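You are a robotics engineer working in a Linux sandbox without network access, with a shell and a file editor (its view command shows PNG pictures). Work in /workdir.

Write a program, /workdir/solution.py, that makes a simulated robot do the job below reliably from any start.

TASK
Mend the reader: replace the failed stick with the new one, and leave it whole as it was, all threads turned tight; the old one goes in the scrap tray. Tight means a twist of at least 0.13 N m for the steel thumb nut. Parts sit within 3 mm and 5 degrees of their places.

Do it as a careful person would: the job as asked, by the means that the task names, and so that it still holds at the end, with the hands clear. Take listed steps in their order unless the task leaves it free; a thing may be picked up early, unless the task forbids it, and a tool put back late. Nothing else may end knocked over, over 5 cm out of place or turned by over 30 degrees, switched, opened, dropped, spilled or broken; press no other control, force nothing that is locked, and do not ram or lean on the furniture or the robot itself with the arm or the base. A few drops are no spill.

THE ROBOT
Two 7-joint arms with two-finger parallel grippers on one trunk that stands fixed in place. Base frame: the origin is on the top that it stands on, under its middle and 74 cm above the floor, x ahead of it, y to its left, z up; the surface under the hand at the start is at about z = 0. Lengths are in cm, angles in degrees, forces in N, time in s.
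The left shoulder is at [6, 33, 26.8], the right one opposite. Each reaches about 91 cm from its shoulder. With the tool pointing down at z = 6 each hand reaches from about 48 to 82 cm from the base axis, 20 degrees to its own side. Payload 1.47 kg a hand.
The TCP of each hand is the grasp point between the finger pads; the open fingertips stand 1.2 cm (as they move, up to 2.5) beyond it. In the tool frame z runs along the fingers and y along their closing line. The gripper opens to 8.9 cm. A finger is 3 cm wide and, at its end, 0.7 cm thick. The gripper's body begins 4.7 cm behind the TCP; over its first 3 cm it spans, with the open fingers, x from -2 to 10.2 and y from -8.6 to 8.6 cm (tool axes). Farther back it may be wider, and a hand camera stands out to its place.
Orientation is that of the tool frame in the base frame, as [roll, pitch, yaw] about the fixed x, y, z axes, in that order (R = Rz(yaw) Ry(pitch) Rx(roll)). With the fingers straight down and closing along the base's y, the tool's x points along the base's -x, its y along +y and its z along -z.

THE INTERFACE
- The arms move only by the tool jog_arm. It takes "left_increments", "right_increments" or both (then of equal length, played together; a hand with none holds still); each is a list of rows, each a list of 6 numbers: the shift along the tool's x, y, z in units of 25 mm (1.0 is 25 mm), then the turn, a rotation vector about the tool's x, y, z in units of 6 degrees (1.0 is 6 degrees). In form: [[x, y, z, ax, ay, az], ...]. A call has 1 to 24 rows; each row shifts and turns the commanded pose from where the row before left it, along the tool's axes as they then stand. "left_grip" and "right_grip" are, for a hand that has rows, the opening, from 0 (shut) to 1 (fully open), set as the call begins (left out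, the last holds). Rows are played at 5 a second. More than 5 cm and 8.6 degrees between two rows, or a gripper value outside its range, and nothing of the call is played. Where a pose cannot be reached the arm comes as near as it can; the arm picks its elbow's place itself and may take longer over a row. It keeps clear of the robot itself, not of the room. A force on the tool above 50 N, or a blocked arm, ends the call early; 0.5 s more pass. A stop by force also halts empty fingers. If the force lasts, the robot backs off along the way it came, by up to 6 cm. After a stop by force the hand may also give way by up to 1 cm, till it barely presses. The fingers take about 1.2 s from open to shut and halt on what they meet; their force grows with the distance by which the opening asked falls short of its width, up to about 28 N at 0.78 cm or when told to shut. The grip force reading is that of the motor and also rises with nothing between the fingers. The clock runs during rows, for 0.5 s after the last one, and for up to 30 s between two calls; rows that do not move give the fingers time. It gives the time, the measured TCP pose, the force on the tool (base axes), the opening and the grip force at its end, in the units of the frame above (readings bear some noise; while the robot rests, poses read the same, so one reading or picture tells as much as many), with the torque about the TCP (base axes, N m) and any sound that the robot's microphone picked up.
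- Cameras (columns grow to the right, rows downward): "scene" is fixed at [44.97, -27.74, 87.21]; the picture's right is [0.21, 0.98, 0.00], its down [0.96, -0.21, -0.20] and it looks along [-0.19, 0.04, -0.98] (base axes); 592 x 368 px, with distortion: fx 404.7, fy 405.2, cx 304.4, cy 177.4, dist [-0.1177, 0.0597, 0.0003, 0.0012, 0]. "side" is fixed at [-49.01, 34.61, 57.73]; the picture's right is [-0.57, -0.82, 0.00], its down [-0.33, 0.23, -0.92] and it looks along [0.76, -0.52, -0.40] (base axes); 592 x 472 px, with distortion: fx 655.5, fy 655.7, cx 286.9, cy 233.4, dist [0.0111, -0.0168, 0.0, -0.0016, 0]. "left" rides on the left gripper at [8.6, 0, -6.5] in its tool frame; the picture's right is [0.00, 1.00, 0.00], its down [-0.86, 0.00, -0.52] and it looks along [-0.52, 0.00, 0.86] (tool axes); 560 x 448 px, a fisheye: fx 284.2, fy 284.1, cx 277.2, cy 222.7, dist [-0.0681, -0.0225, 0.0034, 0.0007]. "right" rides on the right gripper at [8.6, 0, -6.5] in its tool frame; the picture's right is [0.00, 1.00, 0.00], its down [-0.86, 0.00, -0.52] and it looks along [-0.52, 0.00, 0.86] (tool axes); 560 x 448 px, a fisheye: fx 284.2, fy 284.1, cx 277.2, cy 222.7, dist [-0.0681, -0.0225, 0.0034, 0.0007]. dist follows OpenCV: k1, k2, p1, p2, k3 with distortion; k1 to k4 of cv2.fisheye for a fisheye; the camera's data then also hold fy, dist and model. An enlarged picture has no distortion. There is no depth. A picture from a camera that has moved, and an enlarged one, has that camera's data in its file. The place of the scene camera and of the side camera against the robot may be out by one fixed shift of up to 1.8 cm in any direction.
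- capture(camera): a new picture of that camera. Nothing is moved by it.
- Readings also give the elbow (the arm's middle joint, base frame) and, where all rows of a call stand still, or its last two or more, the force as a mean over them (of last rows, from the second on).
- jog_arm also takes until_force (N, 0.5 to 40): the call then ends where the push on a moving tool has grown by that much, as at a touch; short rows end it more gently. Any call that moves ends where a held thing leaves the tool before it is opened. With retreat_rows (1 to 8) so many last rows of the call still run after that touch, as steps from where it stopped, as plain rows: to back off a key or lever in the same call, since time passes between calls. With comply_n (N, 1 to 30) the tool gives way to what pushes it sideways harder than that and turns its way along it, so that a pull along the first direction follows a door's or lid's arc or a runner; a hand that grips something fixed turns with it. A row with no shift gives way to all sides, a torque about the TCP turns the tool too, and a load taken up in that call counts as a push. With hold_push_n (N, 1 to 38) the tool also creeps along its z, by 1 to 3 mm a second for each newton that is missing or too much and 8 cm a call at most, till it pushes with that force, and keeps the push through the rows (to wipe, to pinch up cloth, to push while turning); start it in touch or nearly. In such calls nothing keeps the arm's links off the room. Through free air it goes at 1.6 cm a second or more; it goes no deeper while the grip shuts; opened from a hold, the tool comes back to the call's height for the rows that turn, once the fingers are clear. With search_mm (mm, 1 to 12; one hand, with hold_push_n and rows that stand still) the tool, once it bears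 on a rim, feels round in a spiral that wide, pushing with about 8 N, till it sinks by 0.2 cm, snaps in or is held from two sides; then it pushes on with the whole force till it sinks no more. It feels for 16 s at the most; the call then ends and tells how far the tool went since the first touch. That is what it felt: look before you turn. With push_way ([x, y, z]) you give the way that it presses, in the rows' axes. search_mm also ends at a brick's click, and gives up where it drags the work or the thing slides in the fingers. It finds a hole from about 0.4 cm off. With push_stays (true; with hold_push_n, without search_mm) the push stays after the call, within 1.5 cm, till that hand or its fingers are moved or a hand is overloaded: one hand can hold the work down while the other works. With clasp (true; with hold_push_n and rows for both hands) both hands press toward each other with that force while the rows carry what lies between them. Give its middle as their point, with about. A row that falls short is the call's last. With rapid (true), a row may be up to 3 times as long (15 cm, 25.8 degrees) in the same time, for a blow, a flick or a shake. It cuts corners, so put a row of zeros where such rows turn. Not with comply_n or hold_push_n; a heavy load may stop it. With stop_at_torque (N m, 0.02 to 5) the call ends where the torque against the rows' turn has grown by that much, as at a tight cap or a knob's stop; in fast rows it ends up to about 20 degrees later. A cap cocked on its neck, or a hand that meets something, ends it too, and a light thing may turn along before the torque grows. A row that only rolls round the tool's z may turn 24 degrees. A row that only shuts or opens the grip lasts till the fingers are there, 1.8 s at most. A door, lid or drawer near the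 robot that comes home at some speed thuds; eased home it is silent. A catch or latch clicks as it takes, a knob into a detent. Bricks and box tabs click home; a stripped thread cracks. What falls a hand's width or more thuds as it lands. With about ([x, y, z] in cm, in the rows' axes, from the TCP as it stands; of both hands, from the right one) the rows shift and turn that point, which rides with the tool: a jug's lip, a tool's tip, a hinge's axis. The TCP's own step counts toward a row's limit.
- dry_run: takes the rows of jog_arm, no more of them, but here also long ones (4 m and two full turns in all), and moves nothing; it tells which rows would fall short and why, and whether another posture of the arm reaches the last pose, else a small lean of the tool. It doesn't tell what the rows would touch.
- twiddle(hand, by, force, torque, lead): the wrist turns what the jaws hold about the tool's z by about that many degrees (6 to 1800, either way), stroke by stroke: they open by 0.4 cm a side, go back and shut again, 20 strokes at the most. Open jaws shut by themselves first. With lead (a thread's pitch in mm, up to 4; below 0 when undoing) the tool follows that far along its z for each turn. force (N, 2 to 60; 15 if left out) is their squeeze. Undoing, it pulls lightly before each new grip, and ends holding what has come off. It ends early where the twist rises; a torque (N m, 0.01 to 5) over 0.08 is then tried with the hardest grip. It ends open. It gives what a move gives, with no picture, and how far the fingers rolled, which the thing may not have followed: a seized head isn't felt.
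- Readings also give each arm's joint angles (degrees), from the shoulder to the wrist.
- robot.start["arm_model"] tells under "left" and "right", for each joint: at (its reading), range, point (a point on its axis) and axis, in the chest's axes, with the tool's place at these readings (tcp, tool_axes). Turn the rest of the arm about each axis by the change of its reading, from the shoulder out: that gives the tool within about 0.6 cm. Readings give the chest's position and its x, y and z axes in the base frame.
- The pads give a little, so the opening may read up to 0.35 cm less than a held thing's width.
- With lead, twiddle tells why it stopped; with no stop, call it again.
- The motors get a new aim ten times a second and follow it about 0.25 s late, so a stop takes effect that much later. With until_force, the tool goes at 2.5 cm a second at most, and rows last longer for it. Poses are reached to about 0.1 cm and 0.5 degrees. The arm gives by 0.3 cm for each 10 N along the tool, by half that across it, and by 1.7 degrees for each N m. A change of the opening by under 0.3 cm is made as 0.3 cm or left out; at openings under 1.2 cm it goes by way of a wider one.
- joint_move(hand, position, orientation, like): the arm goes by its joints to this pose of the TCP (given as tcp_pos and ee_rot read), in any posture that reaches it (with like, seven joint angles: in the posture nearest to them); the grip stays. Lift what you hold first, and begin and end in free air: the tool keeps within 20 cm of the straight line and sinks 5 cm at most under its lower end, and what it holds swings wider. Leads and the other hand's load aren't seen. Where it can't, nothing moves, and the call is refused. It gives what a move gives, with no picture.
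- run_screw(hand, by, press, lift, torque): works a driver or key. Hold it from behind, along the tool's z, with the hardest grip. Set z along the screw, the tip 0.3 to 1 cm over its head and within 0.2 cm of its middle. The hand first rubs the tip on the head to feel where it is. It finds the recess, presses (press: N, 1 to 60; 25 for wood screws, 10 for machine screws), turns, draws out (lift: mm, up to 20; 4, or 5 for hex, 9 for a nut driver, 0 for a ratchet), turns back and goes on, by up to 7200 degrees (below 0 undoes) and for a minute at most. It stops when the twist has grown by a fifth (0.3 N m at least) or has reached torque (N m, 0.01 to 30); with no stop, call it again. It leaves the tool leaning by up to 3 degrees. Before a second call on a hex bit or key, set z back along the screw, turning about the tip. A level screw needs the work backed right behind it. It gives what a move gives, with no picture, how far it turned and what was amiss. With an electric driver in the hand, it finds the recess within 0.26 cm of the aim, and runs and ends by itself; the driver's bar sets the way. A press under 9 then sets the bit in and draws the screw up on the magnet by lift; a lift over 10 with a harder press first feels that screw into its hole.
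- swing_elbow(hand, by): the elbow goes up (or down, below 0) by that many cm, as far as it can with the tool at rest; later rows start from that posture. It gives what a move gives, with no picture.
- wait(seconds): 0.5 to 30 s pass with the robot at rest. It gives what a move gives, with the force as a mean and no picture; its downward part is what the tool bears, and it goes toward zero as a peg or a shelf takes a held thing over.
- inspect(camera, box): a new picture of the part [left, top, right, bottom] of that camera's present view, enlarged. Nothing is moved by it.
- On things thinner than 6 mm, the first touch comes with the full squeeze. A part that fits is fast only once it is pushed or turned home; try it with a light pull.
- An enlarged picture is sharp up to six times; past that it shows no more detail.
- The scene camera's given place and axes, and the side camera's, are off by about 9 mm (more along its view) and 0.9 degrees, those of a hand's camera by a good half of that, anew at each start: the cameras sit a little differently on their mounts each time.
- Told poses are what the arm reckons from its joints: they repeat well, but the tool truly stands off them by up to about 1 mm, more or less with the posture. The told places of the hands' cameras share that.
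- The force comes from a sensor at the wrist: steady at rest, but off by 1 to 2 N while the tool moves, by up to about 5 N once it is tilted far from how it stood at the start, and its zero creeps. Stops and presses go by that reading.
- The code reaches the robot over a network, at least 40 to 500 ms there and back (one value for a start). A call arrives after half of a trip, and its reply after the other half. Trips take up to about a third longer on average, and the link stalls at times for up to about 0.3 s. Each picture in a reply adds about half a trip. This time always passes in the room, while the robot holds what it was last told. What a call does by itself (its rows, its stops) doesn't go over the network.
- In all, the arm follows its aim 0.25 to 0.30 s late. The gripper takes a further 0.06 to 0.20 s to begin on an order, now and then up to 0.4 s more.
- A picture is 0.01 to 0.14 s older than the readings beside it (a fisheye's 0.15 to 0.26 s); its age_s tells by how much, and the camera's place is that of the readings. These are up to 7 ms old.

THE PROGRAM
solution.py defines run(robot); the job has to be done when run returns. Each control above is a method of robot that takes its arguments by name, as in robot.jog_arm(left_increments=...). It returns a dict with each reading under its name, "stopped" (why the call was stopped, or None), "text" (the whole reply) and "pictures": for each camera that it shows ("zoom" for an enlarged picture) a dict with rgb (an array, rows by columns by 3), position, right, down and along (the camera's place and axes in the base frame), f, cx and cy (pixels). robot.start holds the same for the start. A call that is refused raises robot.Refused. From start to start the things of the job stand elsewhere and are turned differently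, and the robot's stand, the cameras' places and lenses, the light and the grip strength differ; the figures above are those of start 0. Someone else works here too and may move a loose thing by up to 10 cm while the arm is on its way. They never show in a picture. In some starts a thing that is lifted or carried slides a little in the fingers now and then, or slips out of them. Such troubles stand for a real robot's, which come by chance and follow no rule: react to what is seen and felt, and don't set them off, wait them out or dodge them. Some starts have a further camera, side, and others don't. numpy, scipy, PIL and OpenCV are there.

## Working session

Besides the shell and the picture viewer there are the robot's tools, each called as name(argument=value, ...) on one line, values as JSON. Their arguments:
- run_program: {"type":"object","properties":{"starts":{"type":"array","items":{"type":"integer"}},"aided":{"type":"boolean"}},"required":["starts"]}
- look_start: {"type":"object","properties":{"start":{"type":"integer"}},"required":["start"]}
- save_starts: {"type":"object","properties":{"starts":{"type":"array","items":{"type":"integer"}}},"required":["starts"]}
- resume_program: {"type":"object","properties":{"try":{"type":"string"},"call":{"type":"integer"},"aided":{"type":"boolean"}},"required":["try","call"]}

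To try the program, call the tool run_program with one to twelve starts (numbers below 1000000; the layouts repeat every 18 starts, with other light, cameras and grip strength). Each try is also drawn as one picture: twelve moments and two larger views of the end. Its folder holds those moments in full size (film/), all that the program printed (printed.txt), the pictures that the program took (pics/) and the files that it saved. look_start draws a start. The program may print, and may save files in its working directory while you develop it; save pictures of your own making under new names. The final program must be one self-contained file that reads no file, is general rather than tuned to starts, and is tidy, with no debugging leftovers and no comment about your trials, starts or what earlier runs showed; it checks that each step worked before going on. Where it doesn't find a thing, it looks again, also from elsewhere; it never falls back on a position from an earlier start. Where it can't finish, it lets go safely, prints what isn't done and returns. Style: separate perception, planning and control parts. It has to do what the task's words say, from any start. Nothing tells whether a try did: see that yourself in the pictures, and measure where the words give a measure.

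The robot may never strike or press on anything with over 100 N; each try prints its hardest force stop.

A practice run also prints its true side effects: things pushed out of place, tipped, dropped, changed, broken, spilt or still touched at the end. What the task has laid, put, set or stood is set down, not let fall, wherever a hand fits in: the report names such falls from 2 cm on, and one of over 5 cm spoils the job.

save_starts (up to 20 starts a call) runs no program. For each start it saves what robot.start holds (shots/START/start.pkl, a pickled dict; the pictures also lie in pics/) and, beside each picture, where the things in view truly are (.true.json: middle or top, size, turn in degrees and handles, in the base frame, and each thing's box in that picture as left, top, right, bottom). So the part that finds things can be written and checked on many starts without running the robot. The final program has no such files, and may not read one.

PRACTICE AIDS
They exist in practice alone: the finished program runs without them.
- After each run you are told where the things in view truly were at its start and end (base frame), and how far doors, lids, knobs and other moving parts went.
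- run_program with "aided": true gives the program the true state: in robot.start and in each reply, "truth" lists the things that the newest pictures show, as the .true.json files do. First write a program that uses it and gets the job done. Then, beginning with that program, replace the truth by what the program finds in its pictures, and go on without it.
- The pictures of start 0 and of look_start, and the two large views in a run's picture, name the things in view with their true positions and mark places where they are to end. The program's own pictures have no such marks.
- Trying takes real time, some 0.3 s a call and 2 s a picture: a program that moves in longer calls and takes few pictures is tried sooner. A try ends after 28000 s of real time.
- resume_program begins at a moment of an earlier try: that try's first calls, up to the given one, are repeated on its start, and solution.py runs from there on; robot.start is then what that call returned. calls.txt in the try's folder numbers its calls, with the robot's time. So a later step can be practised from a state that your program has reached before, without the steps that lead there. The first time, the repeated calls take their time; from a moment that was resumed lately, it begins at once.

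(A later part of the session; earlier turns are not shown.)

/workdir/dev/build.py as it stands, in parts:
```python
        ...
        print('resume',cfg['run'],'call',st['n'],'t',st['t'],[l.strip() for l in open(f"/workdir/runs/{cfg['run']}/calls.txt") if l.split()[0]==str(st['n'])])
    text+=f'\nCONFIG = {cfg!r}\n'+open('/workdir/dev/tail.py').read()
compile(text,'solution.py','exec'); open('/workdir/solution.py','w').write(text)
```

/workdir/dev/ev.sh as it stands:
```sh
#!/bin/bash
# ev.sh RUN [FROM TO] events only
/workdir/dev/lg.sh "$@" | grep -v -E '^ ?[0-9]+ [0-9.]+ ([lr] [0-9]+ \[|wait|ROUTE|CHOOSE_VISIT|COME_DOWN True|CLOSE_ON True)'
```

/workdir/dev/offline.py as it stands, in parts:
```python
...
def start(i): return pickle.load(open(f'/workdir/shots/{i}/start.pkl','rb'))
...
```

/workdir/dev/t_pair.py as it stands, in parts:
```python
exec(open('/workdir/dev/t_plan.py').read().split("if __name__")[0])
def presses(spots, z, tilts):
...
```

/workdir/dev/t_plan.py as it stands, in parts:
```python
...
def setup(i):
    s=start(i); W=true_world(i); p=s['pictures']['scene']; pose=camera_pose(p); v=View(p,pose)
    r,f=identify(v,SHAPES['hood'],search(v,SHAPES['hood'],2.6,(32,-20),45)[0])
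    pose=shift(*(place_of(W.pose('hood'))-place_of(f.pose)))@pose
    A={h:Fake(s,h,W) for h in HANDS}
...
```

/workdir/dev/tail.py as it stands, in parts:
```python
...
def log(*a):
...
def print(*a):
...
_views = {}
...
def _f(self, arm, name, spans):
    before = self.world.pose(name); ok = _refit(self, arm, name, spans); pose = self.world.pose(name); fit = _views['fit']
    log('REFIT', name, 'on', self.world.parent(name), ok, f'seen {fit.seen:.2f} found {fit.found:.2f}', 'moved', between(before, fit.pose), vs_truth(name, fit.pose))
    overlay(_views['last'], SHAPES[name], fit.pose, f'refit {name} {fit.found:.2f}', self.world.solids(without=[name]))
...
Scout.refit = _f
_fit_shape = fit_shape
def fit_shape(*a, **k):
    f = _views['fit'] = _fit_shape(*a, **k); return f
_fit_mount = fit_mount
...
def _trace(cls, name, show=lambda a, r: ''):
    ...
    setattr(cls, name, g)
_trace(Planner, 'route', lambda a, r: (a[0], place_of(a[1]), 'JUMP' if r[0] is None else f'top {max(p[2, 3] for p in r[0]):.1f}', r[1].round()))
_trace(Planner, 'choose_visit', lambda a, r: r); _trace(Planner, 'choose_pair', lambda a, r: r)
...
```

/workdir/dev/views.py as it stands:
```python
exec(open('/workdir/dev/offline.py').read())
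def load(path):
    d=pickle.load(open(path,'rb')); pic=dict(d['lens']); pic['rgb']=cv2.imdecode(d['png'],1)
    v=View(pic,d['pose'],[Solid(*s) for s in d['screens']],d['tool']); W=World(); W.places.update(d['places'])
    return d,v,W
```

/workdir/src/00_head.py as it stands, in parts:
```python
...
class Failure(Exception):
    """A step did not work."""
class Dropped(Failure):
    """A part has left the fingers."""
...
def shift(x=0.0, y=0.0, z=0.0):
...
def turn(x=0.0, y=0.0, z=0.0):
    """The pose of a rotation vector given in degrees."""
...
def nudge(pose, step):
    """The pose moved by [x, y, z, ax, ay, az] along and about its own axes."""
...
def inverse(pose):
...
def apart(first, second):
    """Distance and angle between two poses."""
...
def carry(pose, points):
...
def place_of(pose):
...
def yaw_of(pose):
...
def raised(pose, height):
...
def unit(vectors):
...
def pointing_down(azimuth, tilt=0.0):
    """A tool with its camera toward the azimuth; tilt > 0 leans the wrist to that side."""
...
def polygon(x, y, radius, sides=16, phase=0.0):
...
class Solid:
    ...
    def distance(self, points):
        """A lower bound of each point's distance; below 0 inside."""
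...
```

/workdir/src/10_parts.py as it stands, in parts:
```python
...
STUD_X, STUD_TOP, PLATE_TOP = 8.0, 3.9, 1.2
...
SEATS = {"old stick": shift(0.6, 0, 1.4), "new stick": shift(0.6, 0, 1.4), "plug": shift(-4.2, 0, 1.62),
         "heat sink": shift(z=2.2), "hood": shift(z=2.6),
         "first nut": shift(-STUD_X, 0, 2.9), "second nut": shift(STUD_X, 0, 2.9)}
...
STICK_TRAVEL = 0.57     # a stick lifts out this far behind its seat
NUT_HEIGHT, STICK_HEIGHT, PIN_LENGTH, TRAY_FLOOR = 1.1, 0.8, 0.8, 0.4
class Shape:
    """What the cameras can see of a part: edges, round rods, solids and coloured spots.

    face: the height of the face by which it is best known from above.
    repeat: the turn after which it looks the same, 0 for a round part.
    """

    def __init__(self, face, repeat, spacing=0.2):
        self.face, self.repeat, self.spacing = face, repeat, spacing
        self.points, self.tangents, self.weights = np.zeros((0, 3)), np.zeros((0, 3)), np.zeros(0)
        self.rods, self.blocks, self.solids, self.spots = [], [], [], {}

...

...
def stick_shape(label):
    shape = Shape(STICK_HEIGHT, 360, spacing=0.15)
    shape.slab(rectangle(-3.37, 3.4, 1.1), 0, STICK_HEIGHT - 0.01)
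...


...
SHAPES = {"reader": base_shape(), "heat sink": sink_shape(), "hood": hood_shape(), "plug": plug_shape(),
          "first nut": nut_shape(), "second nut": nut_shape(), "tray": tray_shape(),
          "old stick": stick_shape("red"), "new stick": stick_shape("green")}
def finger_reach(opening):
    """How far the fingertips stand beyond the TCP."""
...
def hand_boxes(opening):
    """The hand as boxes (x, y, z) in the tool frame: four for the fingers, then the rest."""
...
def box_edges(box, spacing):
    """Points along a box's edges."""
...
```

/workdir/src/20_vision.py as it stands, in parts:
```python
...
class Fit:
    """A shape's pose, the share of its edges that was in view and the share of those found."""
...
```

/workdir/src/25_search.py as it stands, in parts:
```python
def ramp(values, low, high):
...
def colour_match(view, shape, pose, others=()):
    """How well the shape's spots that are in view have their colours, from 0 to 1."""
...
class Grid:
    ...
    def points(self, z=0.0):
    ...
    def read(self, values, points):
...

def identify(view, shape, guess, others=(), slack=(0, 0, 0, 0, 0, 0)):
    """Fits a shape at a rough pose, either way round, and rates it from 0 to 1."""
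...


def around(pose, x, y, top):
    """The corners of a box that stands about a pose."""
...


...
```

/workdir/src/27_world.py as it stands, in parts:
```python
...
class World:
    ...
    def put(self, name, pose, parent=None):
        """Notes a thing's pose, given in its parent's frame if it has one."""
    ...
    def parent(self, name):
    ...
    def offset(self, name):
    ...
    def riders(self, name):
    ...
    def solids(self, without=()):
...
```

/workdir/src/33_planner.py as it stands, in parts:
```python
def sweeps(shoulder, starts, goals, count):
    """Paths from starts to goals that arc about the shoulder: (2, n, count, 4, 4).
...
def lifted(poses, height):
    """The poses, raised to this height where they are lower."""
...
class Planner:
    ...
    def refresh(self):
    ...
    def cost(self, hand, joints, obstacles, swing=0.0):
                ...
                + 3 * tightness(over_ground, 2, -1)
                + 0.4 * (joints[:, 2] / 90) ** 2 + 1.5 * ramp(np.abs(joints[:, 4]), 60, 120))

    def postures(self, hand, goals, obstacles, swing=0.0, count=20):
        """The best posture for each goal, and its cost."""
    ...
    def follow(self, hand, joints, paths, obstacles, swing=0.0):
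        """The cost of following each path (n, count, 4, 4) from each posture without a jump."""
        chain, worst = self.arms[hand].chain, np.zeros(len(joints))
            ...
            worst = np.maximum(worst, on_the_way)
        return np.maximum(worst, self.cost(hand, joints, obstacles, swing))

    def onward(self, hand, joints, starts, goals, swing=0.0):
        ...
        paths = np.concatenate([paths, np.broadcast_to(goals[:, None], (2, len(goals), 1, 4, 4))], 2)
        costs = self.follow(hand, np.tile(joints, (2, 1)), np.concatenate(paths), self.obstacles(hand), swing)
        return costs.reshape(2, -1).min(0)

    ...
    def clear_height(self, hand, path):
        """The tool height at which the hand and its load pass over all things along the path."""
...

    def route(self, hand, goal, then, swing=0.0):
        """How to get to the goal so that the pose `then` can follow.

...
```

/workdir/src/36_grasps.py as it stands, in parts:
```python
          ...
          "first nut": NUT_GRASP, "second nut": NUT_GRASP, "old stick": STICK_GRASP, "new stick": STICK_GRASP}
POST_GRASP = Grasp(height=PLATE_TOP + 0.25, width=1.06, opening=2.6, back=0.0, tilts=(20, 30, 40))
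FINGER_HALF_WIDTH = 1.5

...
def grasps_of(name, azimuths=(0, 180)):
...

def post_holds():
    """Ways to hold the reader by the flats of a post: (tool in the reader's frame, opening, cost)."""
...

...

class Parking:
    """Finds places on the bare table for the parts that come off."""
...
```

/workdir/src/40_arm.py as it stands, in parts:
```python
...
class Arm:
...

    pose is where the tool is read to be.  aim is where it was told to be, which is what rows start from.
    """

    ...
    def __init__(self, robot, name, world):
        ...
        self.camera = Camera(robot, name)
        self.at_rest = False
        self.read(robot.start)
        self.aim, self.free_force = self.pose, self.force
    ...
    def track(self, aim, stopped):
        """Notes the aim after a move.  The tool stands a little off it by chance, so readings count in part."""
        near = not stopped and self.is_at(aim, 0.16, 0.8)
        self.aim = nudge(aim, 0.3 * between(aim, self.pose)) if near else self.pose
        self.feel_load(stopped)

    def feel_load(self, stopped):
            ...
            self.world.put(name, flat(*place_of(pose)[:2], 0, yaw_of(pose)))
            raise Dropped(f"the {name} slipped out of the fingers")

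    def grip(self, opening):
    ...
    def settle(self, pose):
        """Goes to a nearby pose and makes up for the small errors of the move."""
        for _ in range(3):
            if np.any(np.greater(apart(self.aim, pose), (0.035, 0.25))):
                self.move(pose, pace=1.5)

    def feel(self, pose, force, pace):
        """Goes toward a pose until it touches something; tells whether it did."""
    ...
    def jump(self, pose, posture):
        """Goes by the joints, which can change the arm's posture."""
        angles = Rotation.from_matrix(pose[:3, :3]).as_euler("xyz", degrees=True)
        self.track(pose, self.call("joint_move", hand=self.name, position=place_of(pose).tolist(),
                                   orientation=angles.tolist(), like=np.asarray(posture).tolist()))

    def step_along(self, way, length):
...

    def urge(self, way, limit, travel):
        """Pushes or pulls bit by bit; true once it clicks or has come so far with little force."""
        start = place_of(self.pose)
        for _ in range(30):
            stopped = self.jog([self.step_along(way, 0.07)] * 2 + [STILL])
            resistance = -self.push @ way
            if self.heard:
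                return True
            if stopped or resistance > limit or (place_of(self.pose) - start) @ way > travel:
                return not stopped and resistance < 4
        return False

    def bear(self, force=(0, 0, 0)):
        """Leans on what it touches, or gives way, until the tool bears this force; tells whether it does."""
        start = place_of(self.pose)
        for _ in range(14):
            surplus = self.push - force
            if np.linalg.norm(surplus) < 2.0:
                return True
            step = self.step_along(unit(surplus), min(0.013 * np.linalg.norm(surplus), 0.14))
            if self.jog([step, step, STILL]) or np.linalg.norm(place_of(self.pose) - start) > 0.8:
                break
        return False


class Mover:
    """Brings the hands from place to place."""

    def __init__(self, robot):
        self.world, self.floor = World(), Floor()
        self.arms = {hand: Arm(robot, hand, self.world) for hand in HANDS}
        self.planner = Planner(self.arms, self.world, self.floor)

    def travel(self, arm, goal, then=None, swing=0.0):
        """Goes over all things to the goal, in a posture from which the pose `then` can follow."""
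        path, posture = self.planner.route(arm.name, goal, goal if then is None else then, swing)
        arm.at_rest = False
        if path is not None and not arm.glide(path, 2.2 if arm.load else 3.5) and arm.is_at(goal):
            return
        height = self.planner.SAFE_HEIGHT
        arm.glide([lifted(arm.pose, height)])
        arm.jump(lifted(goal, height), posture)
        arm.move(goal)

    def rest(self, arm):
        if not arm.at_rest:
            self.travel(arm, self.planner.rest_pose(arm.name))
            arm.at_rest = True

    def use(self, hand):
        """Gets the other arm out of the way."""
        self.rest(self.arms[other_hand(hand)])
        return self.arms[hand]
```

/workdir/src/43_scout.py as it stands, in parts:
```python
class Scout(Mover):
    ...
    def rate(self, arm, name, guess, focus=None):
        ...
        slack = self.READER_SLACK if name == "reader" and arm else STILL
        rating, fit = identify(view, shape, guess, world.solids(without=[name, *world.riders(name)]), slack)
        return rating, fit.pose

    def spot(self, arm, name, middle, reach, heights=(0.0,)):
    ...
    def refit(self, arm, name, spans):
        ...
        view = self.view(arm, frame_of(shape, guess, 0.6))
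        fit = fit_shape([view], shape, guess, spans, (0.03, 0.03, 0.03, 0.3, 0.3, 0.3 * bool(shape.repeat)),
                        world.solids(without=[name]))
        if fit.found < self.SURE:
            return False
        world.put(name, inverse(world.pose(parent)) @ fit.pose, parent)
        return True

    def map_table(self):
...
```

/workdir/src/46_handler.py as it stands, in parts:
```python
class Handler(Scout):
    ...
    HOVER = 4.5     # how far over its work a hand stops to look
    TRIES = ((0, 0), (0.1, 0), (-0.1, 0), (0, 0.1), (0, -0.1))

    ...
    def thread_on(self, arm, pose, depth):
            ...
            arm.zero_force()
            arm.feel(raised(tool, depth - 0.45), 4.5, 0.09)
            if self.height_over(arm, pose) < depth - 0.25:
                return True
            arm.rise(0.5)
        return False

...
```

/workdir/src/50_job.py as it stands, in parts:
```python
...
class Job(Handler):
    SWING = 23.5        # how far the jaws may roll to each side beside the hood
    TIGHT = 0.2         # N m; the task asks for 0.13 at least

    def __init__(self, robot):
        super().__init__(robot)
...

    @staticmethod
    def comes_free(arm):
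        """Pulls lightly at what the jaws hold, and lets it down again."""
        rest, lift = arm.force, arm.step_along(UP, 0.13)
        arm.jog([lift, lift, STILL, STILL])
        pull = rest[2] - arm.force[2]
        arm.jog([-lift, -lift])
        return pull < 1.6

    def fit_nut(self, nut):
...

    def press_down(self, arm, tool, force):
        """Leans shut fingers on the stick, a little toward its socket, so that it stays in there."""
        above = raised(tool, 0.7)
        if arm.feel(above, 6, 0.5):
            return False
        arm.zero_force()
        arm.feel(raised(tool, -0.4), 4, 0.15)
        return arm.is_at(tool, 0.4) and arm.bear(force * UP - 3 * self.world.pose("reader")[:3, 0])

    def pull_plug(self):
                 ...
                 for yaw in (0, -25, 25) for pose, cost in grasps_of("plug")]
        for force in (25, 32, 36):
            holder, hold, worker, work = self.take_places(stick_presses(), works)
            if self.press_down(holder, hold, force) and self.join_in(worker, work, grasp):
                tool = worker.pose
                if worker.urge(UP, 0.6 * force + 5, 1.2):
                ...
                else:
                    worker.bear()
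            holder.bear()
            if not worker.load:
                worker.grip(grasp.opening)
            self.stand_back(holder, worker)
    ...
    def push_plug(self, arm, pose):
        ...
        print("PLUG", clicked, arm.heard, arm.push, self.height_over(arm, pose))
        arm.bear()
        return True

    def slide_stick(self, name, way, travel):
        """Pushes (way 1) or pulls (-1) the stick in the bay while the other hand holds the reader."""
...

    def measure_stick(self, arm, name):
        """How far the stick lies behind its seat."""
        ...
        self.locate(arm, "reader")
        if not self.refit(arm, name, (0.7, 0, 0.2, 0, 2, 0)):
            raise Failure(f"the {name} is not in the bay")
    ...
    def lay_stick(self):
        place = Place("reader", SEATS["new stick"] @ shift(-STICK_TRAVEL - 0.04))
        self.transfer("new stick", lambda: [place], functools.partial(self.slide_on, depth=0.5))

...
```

View /workdir/dev/m.png

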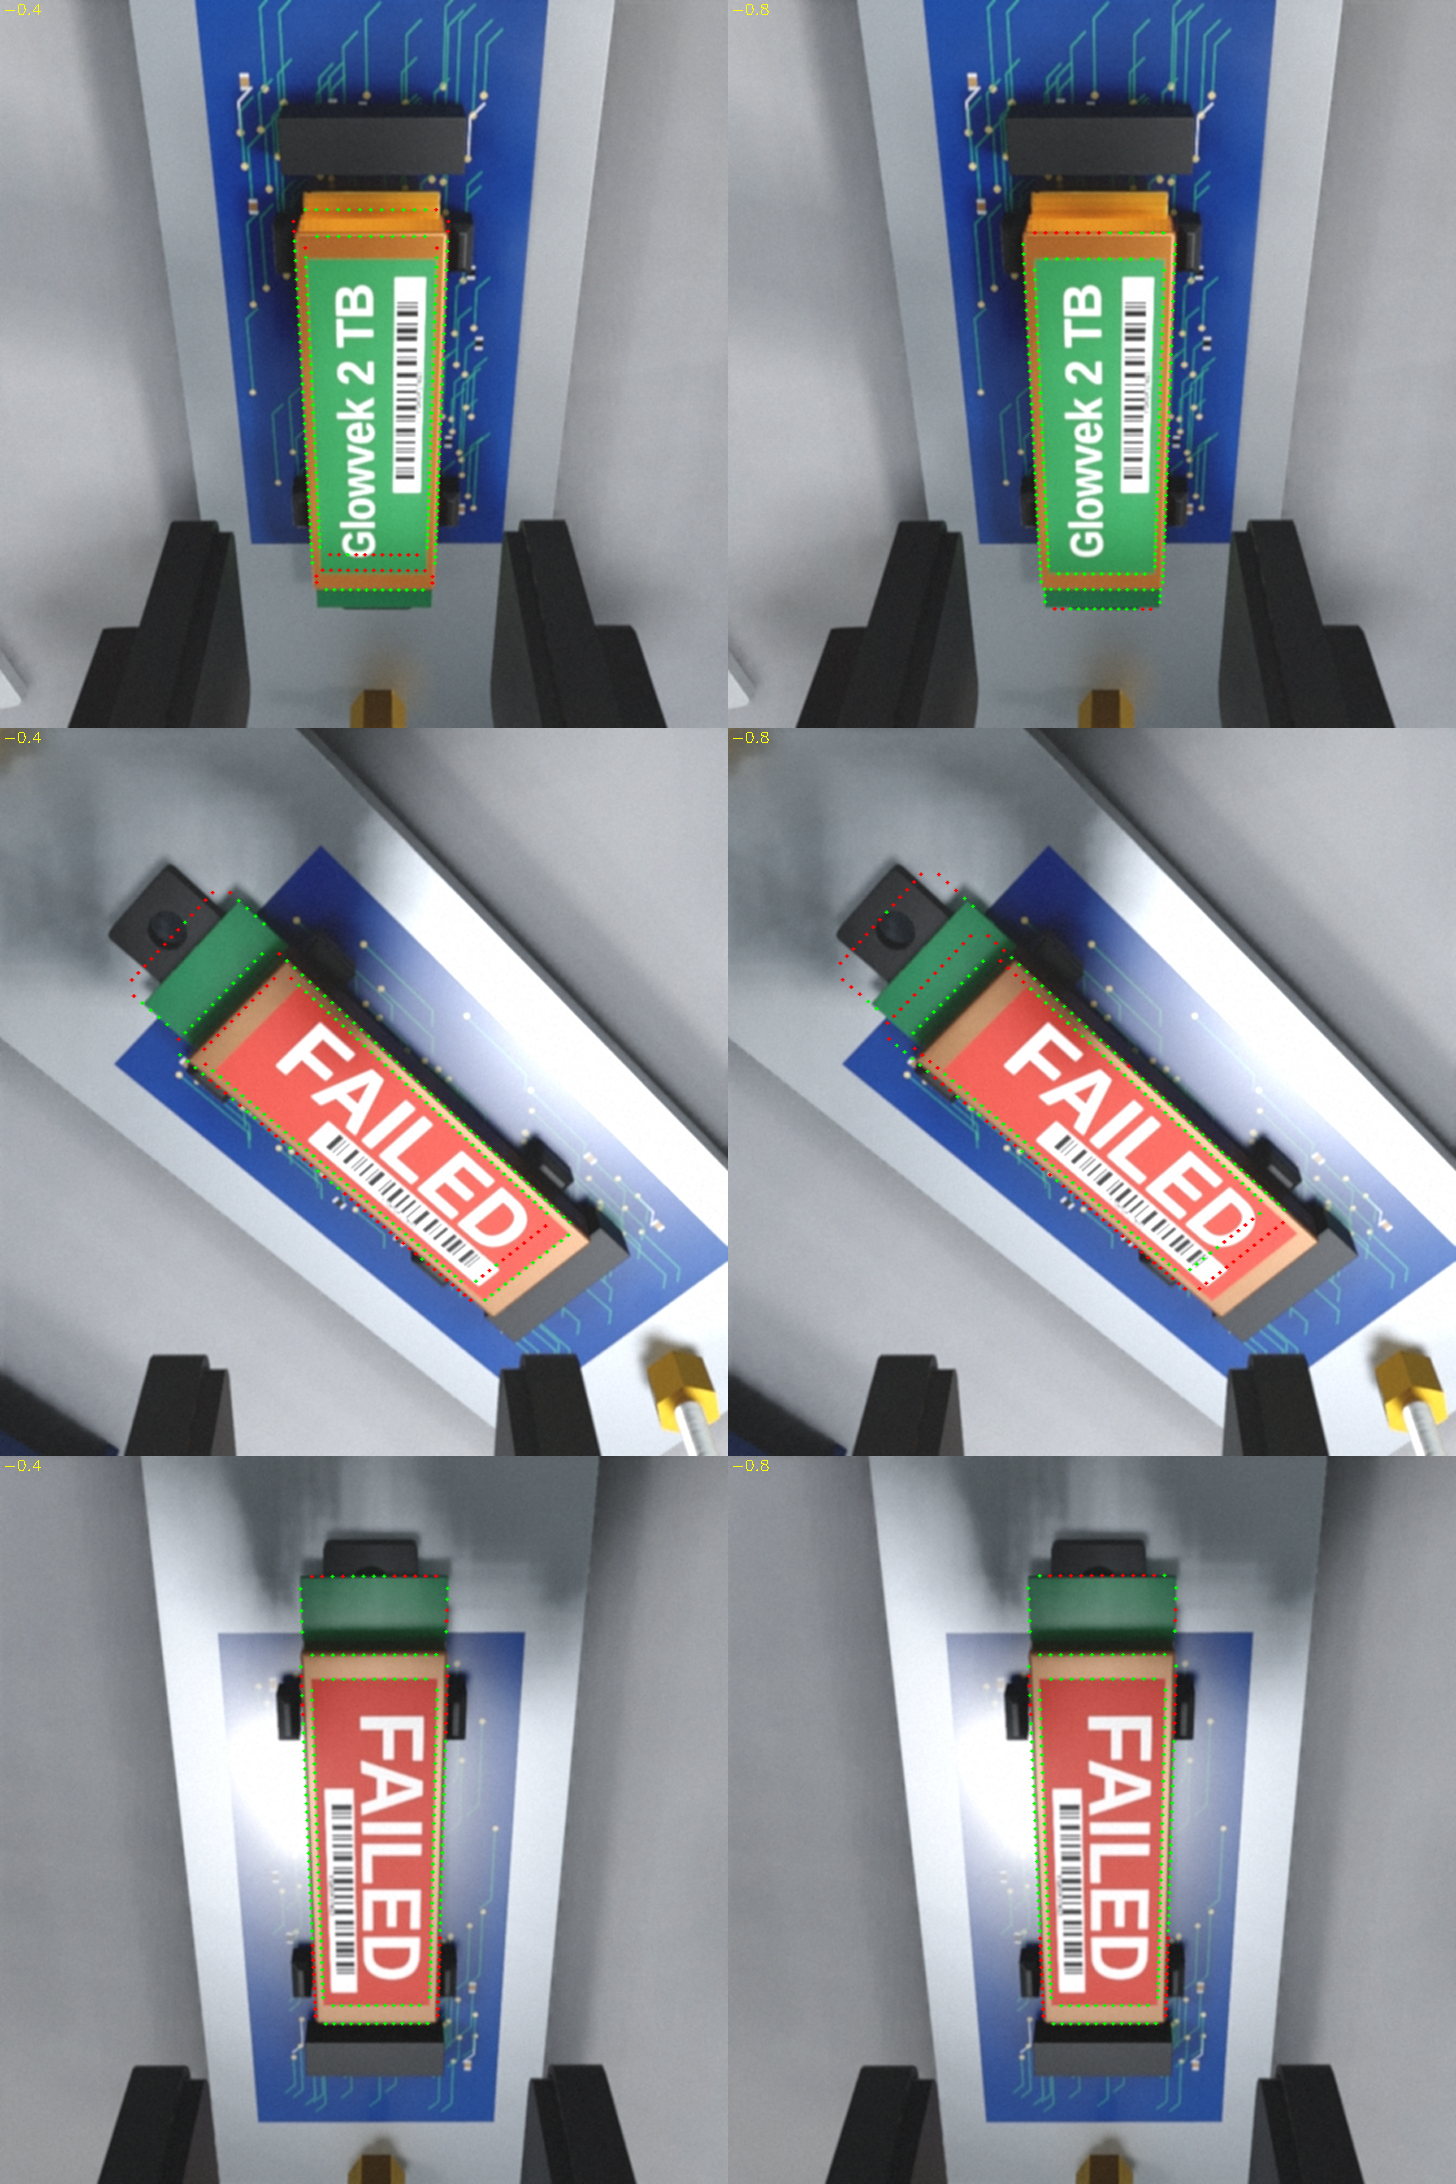

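```bash
cd /workdir && python3 - <<'E'
import re
def sub(path, old, new, count=1):
    t=open(path).read()
    assert t.count(old)>=1, (path, old[:60])
    assert count!=1 or t.count(old)==1, (path, 'many', old[:60])
    open(path,'w').write(t.replace(old,new))
open('/workdir/dev/ed.py','w').write('''def sub(path, old, new):
    path='/workdir/src/'+path if '/' not in path else path
    t=open(path).read()
    assert t.count(old)==1, (path, t.count(old), old[:70])
    open(path,'w').write(t.replace(old,new))
def between(path, start, end, new):
    path='/workdir/src/'+path if '/' not in path else path
    t=open(path).read()
    assert t.count(start)==1, (path, t.count(start), start[:70])
    a=t.index(start); b=len(t) if end is None else t.index(end,a+1)
    open(path,'w').write(t[:a]+new+t[b:])
''')
E
cat > /tmp/e1.py <<'E'
exec(open('/workdir/dev/ed.py').read())
# --- twins
sub('10_parts.py','''    repeat: the turn after which it looks the same, 0 for a round part.
    """

    def __init__(self, face, repeat, spacing=0.2):
        self.face, self.repeat, self.spacing = face, repeat, spacing
''','''    repeat: the turn after which it looks the same, 0 for a round part.
    echoes: shifts along x that bring some of its edges onto others.
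    """

    def __init__(self, face, repeat, spacing=0.2, echoes=()):
        self.face, self.repeat, self.spacing, self.echoes = face, repeat, spacing, echoes
''')
sub('10_parts.py','shape = Shape(STICK_HEIGHT, 360, spacing=0.15)','shape = Shape(STICK_HEIGHT, 360, spacing=0.15, echoes=(-0.8, -0.4, 0.4, 0.8))')
between('25_search.py','def identify(','def around(','''def best_fit(view, shape, starts, spans, slack, others):
    """Fits a shape from each start; gives the best rating, from 0 to 1, and that pose."""
    def rated(start, lengths):
        fit = fit_shape([view], shape, start, lengths, np.maximum(spans, slack), others)
        colour = colour_match(view, shape, fit.pose, others)
        return fit.found * ramp(colour, 0.1, 0.7) * min(1, fit.seen / 0.2), fit.pose

    first = max((rated(start, spans) for start in starts), key=lambda pair: pair[0])
    echoes = [rated(first[1] @ shift(x), np.minimum(spans, (0.15, 0.1, 0.15, 1.5, 1.5, 1))) for x in shape.echoes]
    return max([first, *echoes], key=lambda pair: pair[0])


def identify(view, shape, guess, others=(), slack=(0, 0, 0, 0, 0, 0)):
    """Fits a shape at a rough pose, either way round."""
    starts = [guess]
    if shape.repeat == 360:
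        middle = (shape.points[:, 0].min() + shape.points[:, 0].max()) / 2
        starts.append(guess @ shift(2 * middle) @ turn(z=180))
    return best_fit(view, shape, starts, (0.8, 0.8, 0, 0, 0, 5 if shape.repeat else 0), slack, others)


''')
sub('43_scout.py','''        rating, fit = identify(view, shape, guess, world.solids(without=[name, *world.riders(name)]), slack)
        return rating, fit.pose
''','''        return identify(view, shape, guess, world.solids(without=[name, *world.riders(name)]), slack)
''')
sub('43_scout.py','''        fit = fit_shape([view], shape, guess, spans, (0.03, 0.03, 0.03, 0.3, 0.3, 0.3 * bool(shape.repeat)),
                        world.solids(without=[name]))
        if fit.found < self.SURE:
            return False
        world.put(name, inverse(world.pose(parent)) @ fit.pose, parent)
        return True
''','''        slack = (0.03, 0.03, 0.03, 0.3, 0.3, 0.3 * bool(shape.repeat))
        rating, pose = best_fit(view, shape, [guess], spans, slack, world.solids(without=[name]))
        if rating > self.SURE:
            world.put(name, inverse(world.pose(parent)) @ pose, parent)
        return rating > self.SURE
''')
sub('/workdir/dev/tail.py','''pose = self.world.pose(name); fit = _views['fit']
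    log('REFIT', name, 'on', self.world.parent(name), ok, f'seen {fit.seen:.2f} found {fit.found:.2f}',''','''pose = self.world.pose(name); fit = _views['fit']
    log('REFIT', name, 'on', self.world.parent(name), ok, f'rating {fit.found:.2f}',''')
sub('/workdir/dev/tail.py','''_fit_shape = fit_shape
def fit_shape(*a, **k):
    f = _views['fit'] = _fit_shape(*a, **k); return f''','''_best_fit = best_fit
def best_fit(*a, **k):
    r = _best_fit(*a, **k); _views['fit'] = Fit(r[1], 0, r[0]); return r''')
sub('/workdir/dev/t_plan.py','r,f=identify(','r,fp=identify('); sub('/workdir/dev/t_plan.py','place_of(f.pose)','place_of(fp)')
E
python3 /tmp/e1.py && cat > dev/t_views.py <<'E'
# re-run the saved rate/refit views through the present code
exec(open('/workdir/dev/views.py').read())
for p in sys.argv[1:]:
    d,v,W=load(p); name=d['name']; t=time.time()
    if d['kind']=='refit':
        shape=SHAPES[name]; oth=W.solids(without=[name]); r,pose=best_fit(v,shape,[d['guess']],d['spans'],(0.03,0.03,0.03,0.3,0.3,0.3*bool(shape.repeat)),oth)
    else:
        shape=W.shape(name); oth=W.solids(without=[name,*W.riders(name)]); r,pose=identify(v,shape,d['guess'],oth,(0,0,0.15,0.3,0.3,0) if name=='reader' and d['tool'] is not None else np.zeros(6))
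    if d['kind']=='refit' or 'stick' in name: print(p[-22:],d['kind'],name,W.parent(name) if name in W.places else '',f'{r:.2f} col {colour_match(v,shape,pose,oth):.2f}',between(d['result'],pose),f'{time.time()-t:.1f}s')
E
python3 dev/t_views.py runs/02[678]_start19/v_*.pkl
```

```text
026_start19/v_0053.pkl rate new stick  0.98 col 1.00 [ -0.     0.     0.    -0.     0.   179.97] 0.3s
026_start19/v_0184.pkl refit first nut right 0.87 col 1.00 [0. 0. 0. 0. 0. 0.] 0.0s
027_start19/v_0317.pkl refit second nut right 0.97 col 1.00 [0. 0. 0. 0. 0. 0.] 0.0s
027_start19/v_0337.pkl refit hood right 0.94 col 1.00 [0. 0. 0. 0. 0. 0.] 0.0s
027_start19/v_0367.pkl refit heat sink right 0.91 col 1.00 [0. 0. 0. 0. 0. 0.] 0.0s
027_start19/v_0405.pkl refit plug left 0.98 col 1.00 [0. 0. 0. 0. 0. 0.] 0.0s
027_start19/v_0414.pkl refit plug first nut 0.86 col 1.00 [0. 0. 0. 0. 0. 0.] 0.0s
028_start19/v_0420.pkl refit plug left 0.98 col 1.00 [0. 0. 0. 0. 0. 0.] 0.0s
028_start19/v_0427.pkl refit plug first nut 0.85 col 1.00 [0. 0. 0. 0. 0. 0.] 0.0s
028_start19/v_0431.pkl refit old stick reader 0.77 col 1.00 [0. 0. 0. 0. 0. 0.] 0.2s
028_start19/v_0466.pkl refit old stick reader 0.57 col 1.00 [0. 0. 0. 0. 0. 0.] 0.3s
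028_start19/v_0478.pkl refit old stick left 0.83 col 1.00 [0. 0. 0. 0. 0. 0.] 0.2s
028_start19/v_0486.pkl refit old stick tray 0.84 col 1.00 [0. 0. 0. 0. 0. 0.] 0.2s
028_start19/v_0489.pkl rate new stick None 0.98 col 0.74 [-0.  0. -0.  0. -0. -0.] 0.3s
028_start19/v_0492.pkl rate new stick None 0.98 col 0.73 [0. 0. 0. 0. 0. 0.] 0.3s
028_start19/v_0499.pkl refit new stick left 1.00 col 1.00 [0. 0. 0. 0. 0. 0.] 0.2s
028_start19/v_0523.pkl refit new stick reader 0.81 col 0.67 [-0.44  0.    0.02  0.01  0.04 -0.03] 0.2s
```

```bash
cd /workdir && cat > /tmp/e2.py <<'E'
exec(open('/workdir/dev/ed.py').read())
# --- arm
sub('40_arm.py','''        self.at_rest = False
        self.read(robot.start)''','''        self.at_rest = self.strained = False
        self.read(robot.start)''')
sub('40_arm.py','''    pose is where the tool is read to be.  aim is where it was told to be, which is what rows start from.
''','''    pose is where the tool is read to be.  aim is where it was told to be, which is what rows start from;
    the two differ by the arm's give while it is strained by a push or pull.
''')
sub('40_arm.py','''        near = not stopped and self.is_at(aim, 0.16, 0.8)
        self.aim = nudge(aim, 0.3 * between(aim, self.pose)) if near else self.pose
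        self.feel_load(stopped)
''','''        if self.strained and not stopped:
            self.aim = aim
        elif not stopped and self.is_at(aim, 0.16, 0.8):
            self.aim = nudge(aim, 0.3 * between(aim, self.pose))
        else:
            self.aim = self.pose
        self.feel_load(stopped)
''')
sub('40_arm.py','''            raise Dropped(f"the {name} slipped out of the fingers")''','''            self.strained = False
            raise Dropped(f"the {name} slipped out of the fingers")''')
sub('40_arm.py','''        """Goes by the joints, which can change the arm's posture."""
        angles = Rotation.from_matrix(pose[:3, :3]).as_euler("xyz", degrees=True)
        self.track(pose, self.call("joint_move", hand=self.name, position=place_of(pose).tolist(),
                                   orientation=angles.tolist(), like=np.asarray(posture).tolist()))
''','''        """Goes by the joints, which can change the arm's posture; tells whether the robot found a way."""
        angles = Rotation.from_matrix(pose[:3, :3]).as_euler("xyz", degrees=True)
        try:
            stopped = self.call("joint_move", hand=self.name, position=place_of(pose).tolist(),
                                orientation=angles.tolist(), like=np.asarray(posture).tolist())
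        except Failure:
            return False
        self.track(pose, stopped)
        return not stopped
''')
between('40_arm.py','    def urge(','class Mover','''    def urge(self, way, limit, travel):
        """Pushes or pulls bit by bit; true once it clicks or has come so far with little force."""
        start, self.strained = place_of(self.pose), True
        for _ in range(30):
            stopped = self.jog([self.step_along(way, 0.07)] * 2 + [STILL])
            resistance = -self.push @ way
            if self.heard:
                return True
            if stopped or resistance > limit or (place_of(self.pose) - start) @ way > travel:
                return not stopped and resistance < 4
        return False

    def bear(self, force):
        """Leans on what it touches until the tool bears this force; tells whether it does."""
        start, self.strained = place_of(self.pose), True
        for _ in range(14):
            surplus = self.push - force
            if np.linalg.norm(surplus) < 2.5:
                return True
            step = self.step_along(unit(surplus), min(0.013 * np.linalg.norm(surplus), 0.14))
            if self.jog([step, step, STILL]) or np.linalg.norm(place_of(self.pose) - start) > 0.8:
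                break
        return False

    def ease(self):
        """Takes the strain off the tool without moving it."""
        self.glide([self.pose], 0.3)
        self.strained = False

    def wiggle(self):
        """Circles on what it touches, pressing lightly, so that a part finds its hole."""
        pressed, self.strained = raised(self.aim, -0.2), True
        rings = np.vstack([polygon(0, 0, radius, 8) for radius in (0.15, 0.26)])
        self.glide([pressed] + [shift(x, y) @ pressed for x, y in rings] + [pressed])
        self.ease()


''')
between('40_arm.py','    def travel(','    def rest(','''    def travel(self, arm, goal, then=None, swing=0.0):
        """Goes over all things to the goal, in a posture from which the pose `then` can follow."""
        then = goal if then is None else then
        arm.at_rest = False
        for attempt in range(3):
            path, cost = self.planner.route(arm.name, goal, then, swing)
            station, posture, least = self.planner.approach(arm.name, then, swing)
            if attempt or cost > least + self.planner.JUMP * (2 if arm.load else 1):
                self.regroup(arm, station, posture)
                path, _ = self.planner.route(arm.name, goal, then, swing)
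            if self.follow(arm, path):
                return
        raise Failure(f"the {arm.name} arm finds no way there")

    @staticmethod
    def follow(arm, path):
        if arm.is_at(path[-1], 0.15, 0.6):
            return True
        return not arm.glide(path, 2.2 if arm.load else 3.5) and arm.is_at(path[-1])

    def regroup(self, arm, station, posture):
        """Goes up, and by the joints to a posture high over the table."""
        above = self.planner.station(arm.name, arm.pose)
        self.follow(arm, self.planner.route(arm.name, above, above)[0])
        if not arm.jump(station, posture):
            arm.jump(*self.planner.approach(arm.name, above)[:2])
            if not arm.jump(station, posture):
                self.follow(arm, self.planner.route(arm.name, station, station)[0])
                arm.jump(station, posture)

''')
# --- planner
sub('33_planner.py','+ 1.5 * ramp(np.abs(joints[:, 4]), 60, 120))','+ 5 * ramp(np.abs(joints[:, 4]), 70, 120))')
sub('33_planner.py','''        """The cost of following each path (n, count, 4, 4) from each posture without a jump."""''','''        """The cost of following each path (n, count, 4, 4) from each posture, and the postures at the end."""''')
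sub('33_planner.py','''        return np.maximum(worst, self.cost(hand, joints, obstacles, swing))
''','''        return np.maximum(worst, self.cost(hand, joints, obstacles, swing)), joints
''')
sub('33_planner.py','''        costs = self.follow(hand, np.tile(joints, (2, 1)),''','''        costs, _ = self.follow(hand, np.tile(joints, (2, 1)),''')
between('33_planner.py','    def route(',None,'''    def station(self, hand, pose):
        """An upright tool pose high over this one, at an easy distance from the shoulder."""
        shoulder = self.arms[hand].chain.shoulder[:2]
        outward = pose[:2, 3] - shoulder
        place = shoulder + unit(outward) * np.clip(np.linalg.norm(outward), 30, 48)
        return shift(*place, self.SAFE_HEIGHT) @ pointing_down(yaw_of(pose))

    def approach(self, hand, goal, swing=0.0):
        """The station over a goal, the posture there that leads to the goal's best, and the cost of that."""
        obstacles, station = self.obstacles(hand, other_at_rest=False), self.station(hand, goal)
        posture, cost = self.postures(hand, [goal], obstacles, swing, count=60)
        way_up = sweeps(self.arms[hand].chain.shoulder, goal[None], station[None], 16)[0]
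        return station, self.follow(hand, posture, way_up, obstacles)[1][0], cost[0]

    def route(self, hand, goal, then, swing=0.0):
        """The best path to the goal after which the pose `then` can follow, and its cost."""
        self.refresh()
        arm, shoulder = self.arms[hand], self.arms[hand].chain.shoulder
        arcs = []
        for way, direct in enumerate(sweeps(shoulder, arm.pose[None], goal[None], 50)[:, 0]):
            least = self.clear_height(hand, direct)
            arcs += [sweeps(shoulder, lifted([arm.pose], height), lifted([goal], height), 37)[way, 0]
                     for height in (least, least + 10, self.SAFE_HEIGHT + 8)]
        paths = np.array([[*arc[::2], (arc[-1] + goal) / 2, goal, then] for arc in arcs])
        costs, _ = self.follow(hand, np.tile(arm.joints, (len(paths), 1)), paths,
                               self.obstacles(hand, other_at_rest=False), swing)
        costs += np.tile([0, 0.7, 1.4], 2) + np.repeat([0, 0.5], 3)
        arc = arcs[costs.argmin()]
        length, angle = np.sum([apart(*pair) for pair in zip(arc, arc[1:])], 0)
        rows = max(length / 3.2, angle / 7)
        arc = arc[::next((skip for skip in (36, 18, 12, 9, 6, 4, 3, 2) if 36 / skip >= rows), 1)]
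        return [arc[0], *arc, arc[-1], goal], costs.min() + 8 * ramp(length, 60, 100)
''')
# --- presses
between('36_grasps.py','POST_GRASP =','FINGER_HALF_WIDTH =','')
between('36_grasps.py','def post_holds(','class Parking','''def presses(spot, tilts):
    """Ways to put shut fingers on a spot of the reader, the wrist leaning along x: (tool, opening, cost)."""
    tip = np.array([(x, y, finger_reach(0)) for x in (-FINGER_HALF_WIDTH, FINGER_HALF_WIDTH) for y in (-0.7, 0.7)])
    fingers = np.vstack([box_edges(box, 0.3) for box in hand_boxes(0)[:4]])
    options = []
    for azimuth, tilt in itertools.product(range(0, 360, 30), tilts):
        pose = turn(y=tilt) @ pointing_down(azimuth)
        corners = carry(pose, tip)
        lowest = corners[corners[:, 2] < corners[:, 2].min() + 0.01].mean(0)
        pose = shift(*(spot - lowest)) @ pose
        if min(solid.distance(carry(pose, fingers)).min() for solid in SHAPES["reader"].solids[1:]) > 0.25:
            options.append((pose, 0.0, abs(tilt - tilts[0]) / 25 + 0.7 * (azimuth % 90 != 0)))
    return options


def stick_presses():
    """Ways to hold the reader down by its stick, leaning away from the plug."""
    return [(pose, opening, cost + 0.3 * (x - 1.8)) for x in (1.8, 2.9)
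            for pose, opening, cost in presses((x, 0, SEATS["old stick"][2, 3] + STICK_HEIGHT), (18, 27, 36))]


def plate_presses():
    """Ways to hold the reader down by a corner of its plate, leaning away from the bay."""
    return [press for end in (-1, 1) for y in (-2.2, 2.2)
            for press in presses((8.5 * end, y, PLATE_TOP), end * np.array([8, 18, 28]))]


''')
# --- handler
sub('46_handler.py','TRIES = ((0, 0), (0.1, 0), (-0.1, 0), (0, 0.1), (0, -0.1))','TRIES = ((0, 0), (0, 0.1), (0, -0.1), (0.12, 0), (-0.12, 0))')
sub('46_handler.py','''            arm.feel(raised(tool, depth - 0.45), 4.5, 0.09)
            if self.height_over(arm, pose) < depth - 0.25:
                return True
            arm.rise(0.5)
''','''            for wiggled in (False, True):
                if wiggled:
                    arm.wiggle()
                arm.feel(raised(arm.aim, depth - 0.5 - self.height_over(arm, pose)), 4.5, 0.09)
                if self.height_over(arm, pose) < depth - 0.3:
                    return True
            arm.rise(0.5)
''')
# --- job
sub('50_job.py','''    def press_down(self, arm, tool, force):
        """Leans shut fingers on the stick, a little toward its socket, so that it stays in there."""
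        above = raised(tool, 0.7)
        if arm.feel(above, 6, 0.5):
            return False
        arm.zero_force()
        arm.feel(raised(tool, -0.4), 4, 0.15)
        return arm.is_at(tool, 0.4) and arm.bear(force * UP - 3 * self.world.pose("reader")[:3, 0])
''','''    @staticmethod
    def press_down(arm, tool, force):
        """Leans shut fingers on the reader until they bear this force."""
        if arm.feel(raised(tool, 0.7), 6, 0.5):
            return False
        arm.zero_force()
        arm.feel(raised(tool, -0.4), 4, 0.15)
        return arm.is_at(tool, 0.4) and arm.bear(force)
''')
sub('50_job.py','''            if self.press_down(holder, hold, force) and self.join_in(worker, work, grasp):
''','''            to_socket = self.world.pose("reader")[:3, 0]    # a press away from it would unseat the stick
            if self.press_down(holder, hold, force * UP - 3 * to_socket) and self.join_in(worker, work, grasp):
''')
sub('50_job.py','''                else:
                    worker.bear()
            holder.bear()
''','''                worker.ease()
            holder.ease()
''')
sub('50_job.py','''        arm.bear()
        return True
''','''        arm.ease()
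        return True
''')
between('50_job.py','    def slide_stick(','    def measure_stick(','''    def slide_stick(self, name, way, travel, force):
        """Pushes (way 1) or pulls (-1) the stick in the bay while the other hand holds the reader down."""
        works = [(self.world.offset(name) @ shift(-0.1) @ pose, STICK_GRASP.opening, cost)
                 for pose, cost in grasps_of(name)]
        holder, hold, worker, work = self.take_places(plate_presses(), works)
        if self.press_down(holder, hold, force * UP) and self.join_in(worker, work, STICK_GRASP):
            if way > 0:
                worker.bear(4 * UP)
            clicked = worker.urge(way * self.world.pose("reader")[:3, 0], force + 3, travel)
            print("SLIDE", clicked, worker.heard, worker.push)
            worker.ease()
        worker.grip(STICK_GRASP.opening)
        holder.ease()
        self.stand_back(holder, worker)
        self.measure_stick(worker, name)

''')
sub('50_job.py','(0.7, 0, 0.2, 0, 2, 0)','(0.7, 0.15, 0.2, 0, 2, 0)')
sub('50_job.py','''        for _ in range(3):
            if self.stick_gap("old stick") > STICK_TRAVEL - 0.1:
                return
            self.slide_stick("old stick", -1, STICK_TRAVEL - self.stick_gap("old stick"))
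''','''        for force in self.PRESSES:
            if self.stick_gap("old stick") > STICK_TRAVEL - 0.1:
                return
            self.slide_stick("old stick", -1, STICK_TRAVEL - self.stick_gap("old stick"), force)
''')
sub('50_job.py','''        for _ in range(3):
            self.slide_stick("new stick", 1, self.stick_gap("new stick") + 0.6)
''','''        for force in self.PRESSES:
            self.slide_stick("new stick", 1, self.stick_gap("new stick") + 0.6, force)
''')
sub('50_job.py','for force in (25, 32, 36):','for force in self.PRESSES:')
sub('50_job.py','''    TIGHT = 0.2         # N m; the task asks for 0.13 at least
''','''    TIGHT = 0.2         # N m; the task asks for 0.13 at least
    PRESSES = (25, 32, 36)      # how hard the reader is held down, from try to try
''')
sub('50_job.py','depth=0.5))','depth=0.45))')
sub('/workdir/dev/tail.py','''_trace(Planner, 'route', lambda a, r: (a[0], place_of(a[1]), 'JUMP' if r[0] is None else f'top {max(p[2, 3] for p in r[0]):.1f}', r[1].round()))''',
'''_trace(Planner, 'route', lambda a, r: (a[0], place_of(a[1]), f'top {max(p[2, 3] for p in r[0]):.1f} cost {r[1]:.1f}'))
_trace(Planner, 'approach', lambda a, r: (r[1].round(), f'{r[2]:.1f}'))''')
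sub('/workdir/dev/ev.sh','ROUTE|','ROUTE|APPROACH|')
E
python3 /tmp/e2.py && python3 dev/build.py run=28 step=11 no_let_go=1 && python3 dev/undefined.py
```

```text
resume 028_start19 call 486 t 856.5 ['486 856.9 s inspect']
undefined {}
attrs set()
unused ['lean_of']
long lines [1200, 1210, 1615]
```

resume_program(try="028_start19", call=486, aided=true)

```text
start 19: the program ran to its end; ended at 1452 s after 367 calls; force stops 0; side effects: nvme nut0 is still touched; picture: runs/029_start19/film.png
truly, at the start (base frame, cm): reader base middle [32.9, -3.1, 2.0], turned -117.0 degrees; heat sink middle [32.9, -3.1, 3.1], turned -117.0 degrees; fan hood middle [32.9, -3.1, 3.8], turned -117.0 degrees; new stick middle [20.9, -22.6, 0.4], turned -9.0 degrees; steel thumb nut middle [36.5, 4.0, 3.5], turned -117.0 degrees; steel thumb nut middle [29.2, -10.2, 3.5], turned -117.0 degrees; scrap tray top [30.0, -23.3, 0.4], turned -90.0 degrees; side panel middle [42.1, 26.7, 5.8], turned -90.0 degrees; side panel middle [38.5, 26.7, 5.8], turned -90.0 degrees; side panel holder middle [40.0, 26.7, 0.8], turned -90.0 degrees; red thumb nut middle [28.5, 18.2, 0.6], turned -90.0 degrees; reader leaflet middle [61.6, -15.6, 13.3], turned -91.0 degrees; red thumb nut middle [28.5, 23.7, 0.6], turned -90.0 degrees; scrap tray middle [30.0, -23.3, 1.1], turned -90.0 degrees; backup cell middle [19.5, 19.2, 2.5], turned -90.0 degrees; red thumb nut middle [28.5, 29.2, 0.6], turned -90.0 degrees
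truly, at the end (base frame, cm): reader base middle [32.9, -3.1, 2.0], turned -117.0 degrees; heat sink middle [32.9, -3.1, 3.1], turned -118.0 degrees; fan hood middle [33.0, -3.1, 3.8], turned -118.0 degrees; new stick middle [32.8, -3.4, 1.8], turned -27.0 degrees; retaining plug middle [34.8, 0.6, 1.8], turned -87.0 degrees; steel thumb nut middle [36.6, 4.0, 17.8], turned -27.0 degrees; steel thumb nut middle [29.2, -10.2, 3.5], turned -31.0 degrees; failed stick middle [30.0, -23.5, 0.8], turned -180.0 degrees; scrap tray top [30.0, -23.3, 0.4], turned -90.0 degrees; red thumb nut middle [28.5, 18.2, 0.6], turned -90.0 degrees; side panel middle [38.5, 26.7, 5.8], turned -90.0 degrees; side panel middle [42.1, 26.7, 5.8], turned -90.0 degrees; backup cell middle [19.5, 19.2, 2.5], turned -90.0 degrees; red thumb nut middle [28.5, 23.7, 0.6], turned -90.0 degrees; side panel holder middle [40.0, 26.7, 0.8], turned -90.0 degrees; case fan middle [20.5, 25.7, 2.9], turned -90.0 degrees
TIGHTEN 22 None [ 0.02  0.02 -0.01] [ 0.02 -0.03  0.02  0.15  0.03 47.22]
[707 1221s] TIGHTEN 23 None [-0.11  0.    0.02] [-0.02 -0.08  0.06  0.15  0.03 47.12]
[709 1225s] TIGHTEN 24 None [-0.02 -0.01 -0.02] [-0.03 -0.04  0.05  0.11  0.12 47.12]
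[711 1229s] TIGHTEN 25 None [-0.01  0.05 -0.01] [-0.06 -0.05  0.03  0.15  0.03 47.02]
[713 1233s] TIGHTEN 26 None [-0.04  0.01 -0.02] [ 0.   -0.04  0.04 -0.12  0.14 47.12]
[715 1237s] TIGHTEN 27 None [ 0.    0.01 -0.02] [-0.   -0.09  0.05 -0.02  0.18 46.92]
[717 1242s] TIGHTEN 28 None [-0.03  0.02 -0.01] [-0.   -0.07  0.03  0.06 -0.01 47.12]
[719 1247s] TIGHTEN 29 None [-0.05 -0.02  0.  ] [ 0.02 -0.04 -0.    0.29 -0.02 47.22]
[721 1252s] TIGHTEN 30 None [-0.02  0.01  0.  ] [ 0.03 -0.04  0.04 -0.07  0.27 47.22]
[723 1257s] TIGHTEN 31 None [-0.03  0.    0.  ] [ 0.01 -0.07  0.04  0.11  0.12 47.02]
[725 1262s] TIGHTEN 32 None [-0.08  0.    0.03] [-0.04 -0.1   0.01  0.19 -0.06 47.12]
[727 1268s] TIGHTEN 33 None [-0.02 -0.04 -0.02] [ 0.01 -0.05  0.04  0.06 -0.01 47.12]
[729 1273s] TIGHTEN 34 None [-0.09  0.01  0.03] [-0.03 -0.08  0.04  0.29 -0.02 47.32]
[731 1278s] TIGHTEN 35 None [-0.03  0.03  0.  ] [-0.02 -0.07  0.05  0.21  0.16 47.02]
[733 1284s] TIGHTEN 36 None [-0.12  0.01  0.03] [-0.03 -0.05  0.07  0.07  0.22 47.32]
[735 1291s] TIGHTEN 37 None [-0.09 -0.03 -0.01] [-0.02 -0.06  0.07  0.11  0.12 47.12]
[737 1296s] TIGHTEN 38 None [0.01 0.01 0.  ] [-0.05 -0.09  0.04  0.21  0.16 46.92]
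[739 1301s] TIGHTEN 39 None [-0.01 -0.02  0.01] [-0.04 -0.08 -0.    0.11  0.12 46.92]
[741 1307s] TIGHTEN 40 None [-0.04  0.01  0.02] [-0.06 -0.11  0.04  0.16  0.26 47.12]
[743 1312s] TIGHTEN 41 None [-0.03  0.02  0.02] [-0.03 -0.1   0.04  0.03  0.31 47.12]
[745 1317s] TIGHTEN 42 None [ 0.01 -0.02  0.02] [-0.05 -0.1   0.03 -0.07  0.27 47.32]
[747 1322s] TIGHTEN 43 None [-0.03  0.03  0.  ] [-0.03 -0.08  0.03  0.06 -0.01 47.32]
[749 1327s] TIGHTEN 44 None [-0.07  0.06  0.  ] [-0.05 -0.07 -0.    0.06 -0.01 46.92]
[751 1333s] TIGHTEN 45 stopped in row 13 (left hand): the torque grew by the amount asked; the commanded pose is now the measured one [0.01 0.03 0.  ] [-0.03 -0.08  0.02  0.15  0.02 44.92]
[752 1334s] AT REST [-0.03  0.05  0.03] [-0.02 -0.08  0.02  0.06 -0.02 44.82]
== 18 [754 1337s] put the second nut on
[853 1451s] Could not put the second nut on: the place for the second nut does not stay where it is seen.
[853 1451s] Not done: put the second nut on; tighten the second nut; check the work.
END calls 853 sim 1451 real 816 cpu 35
```

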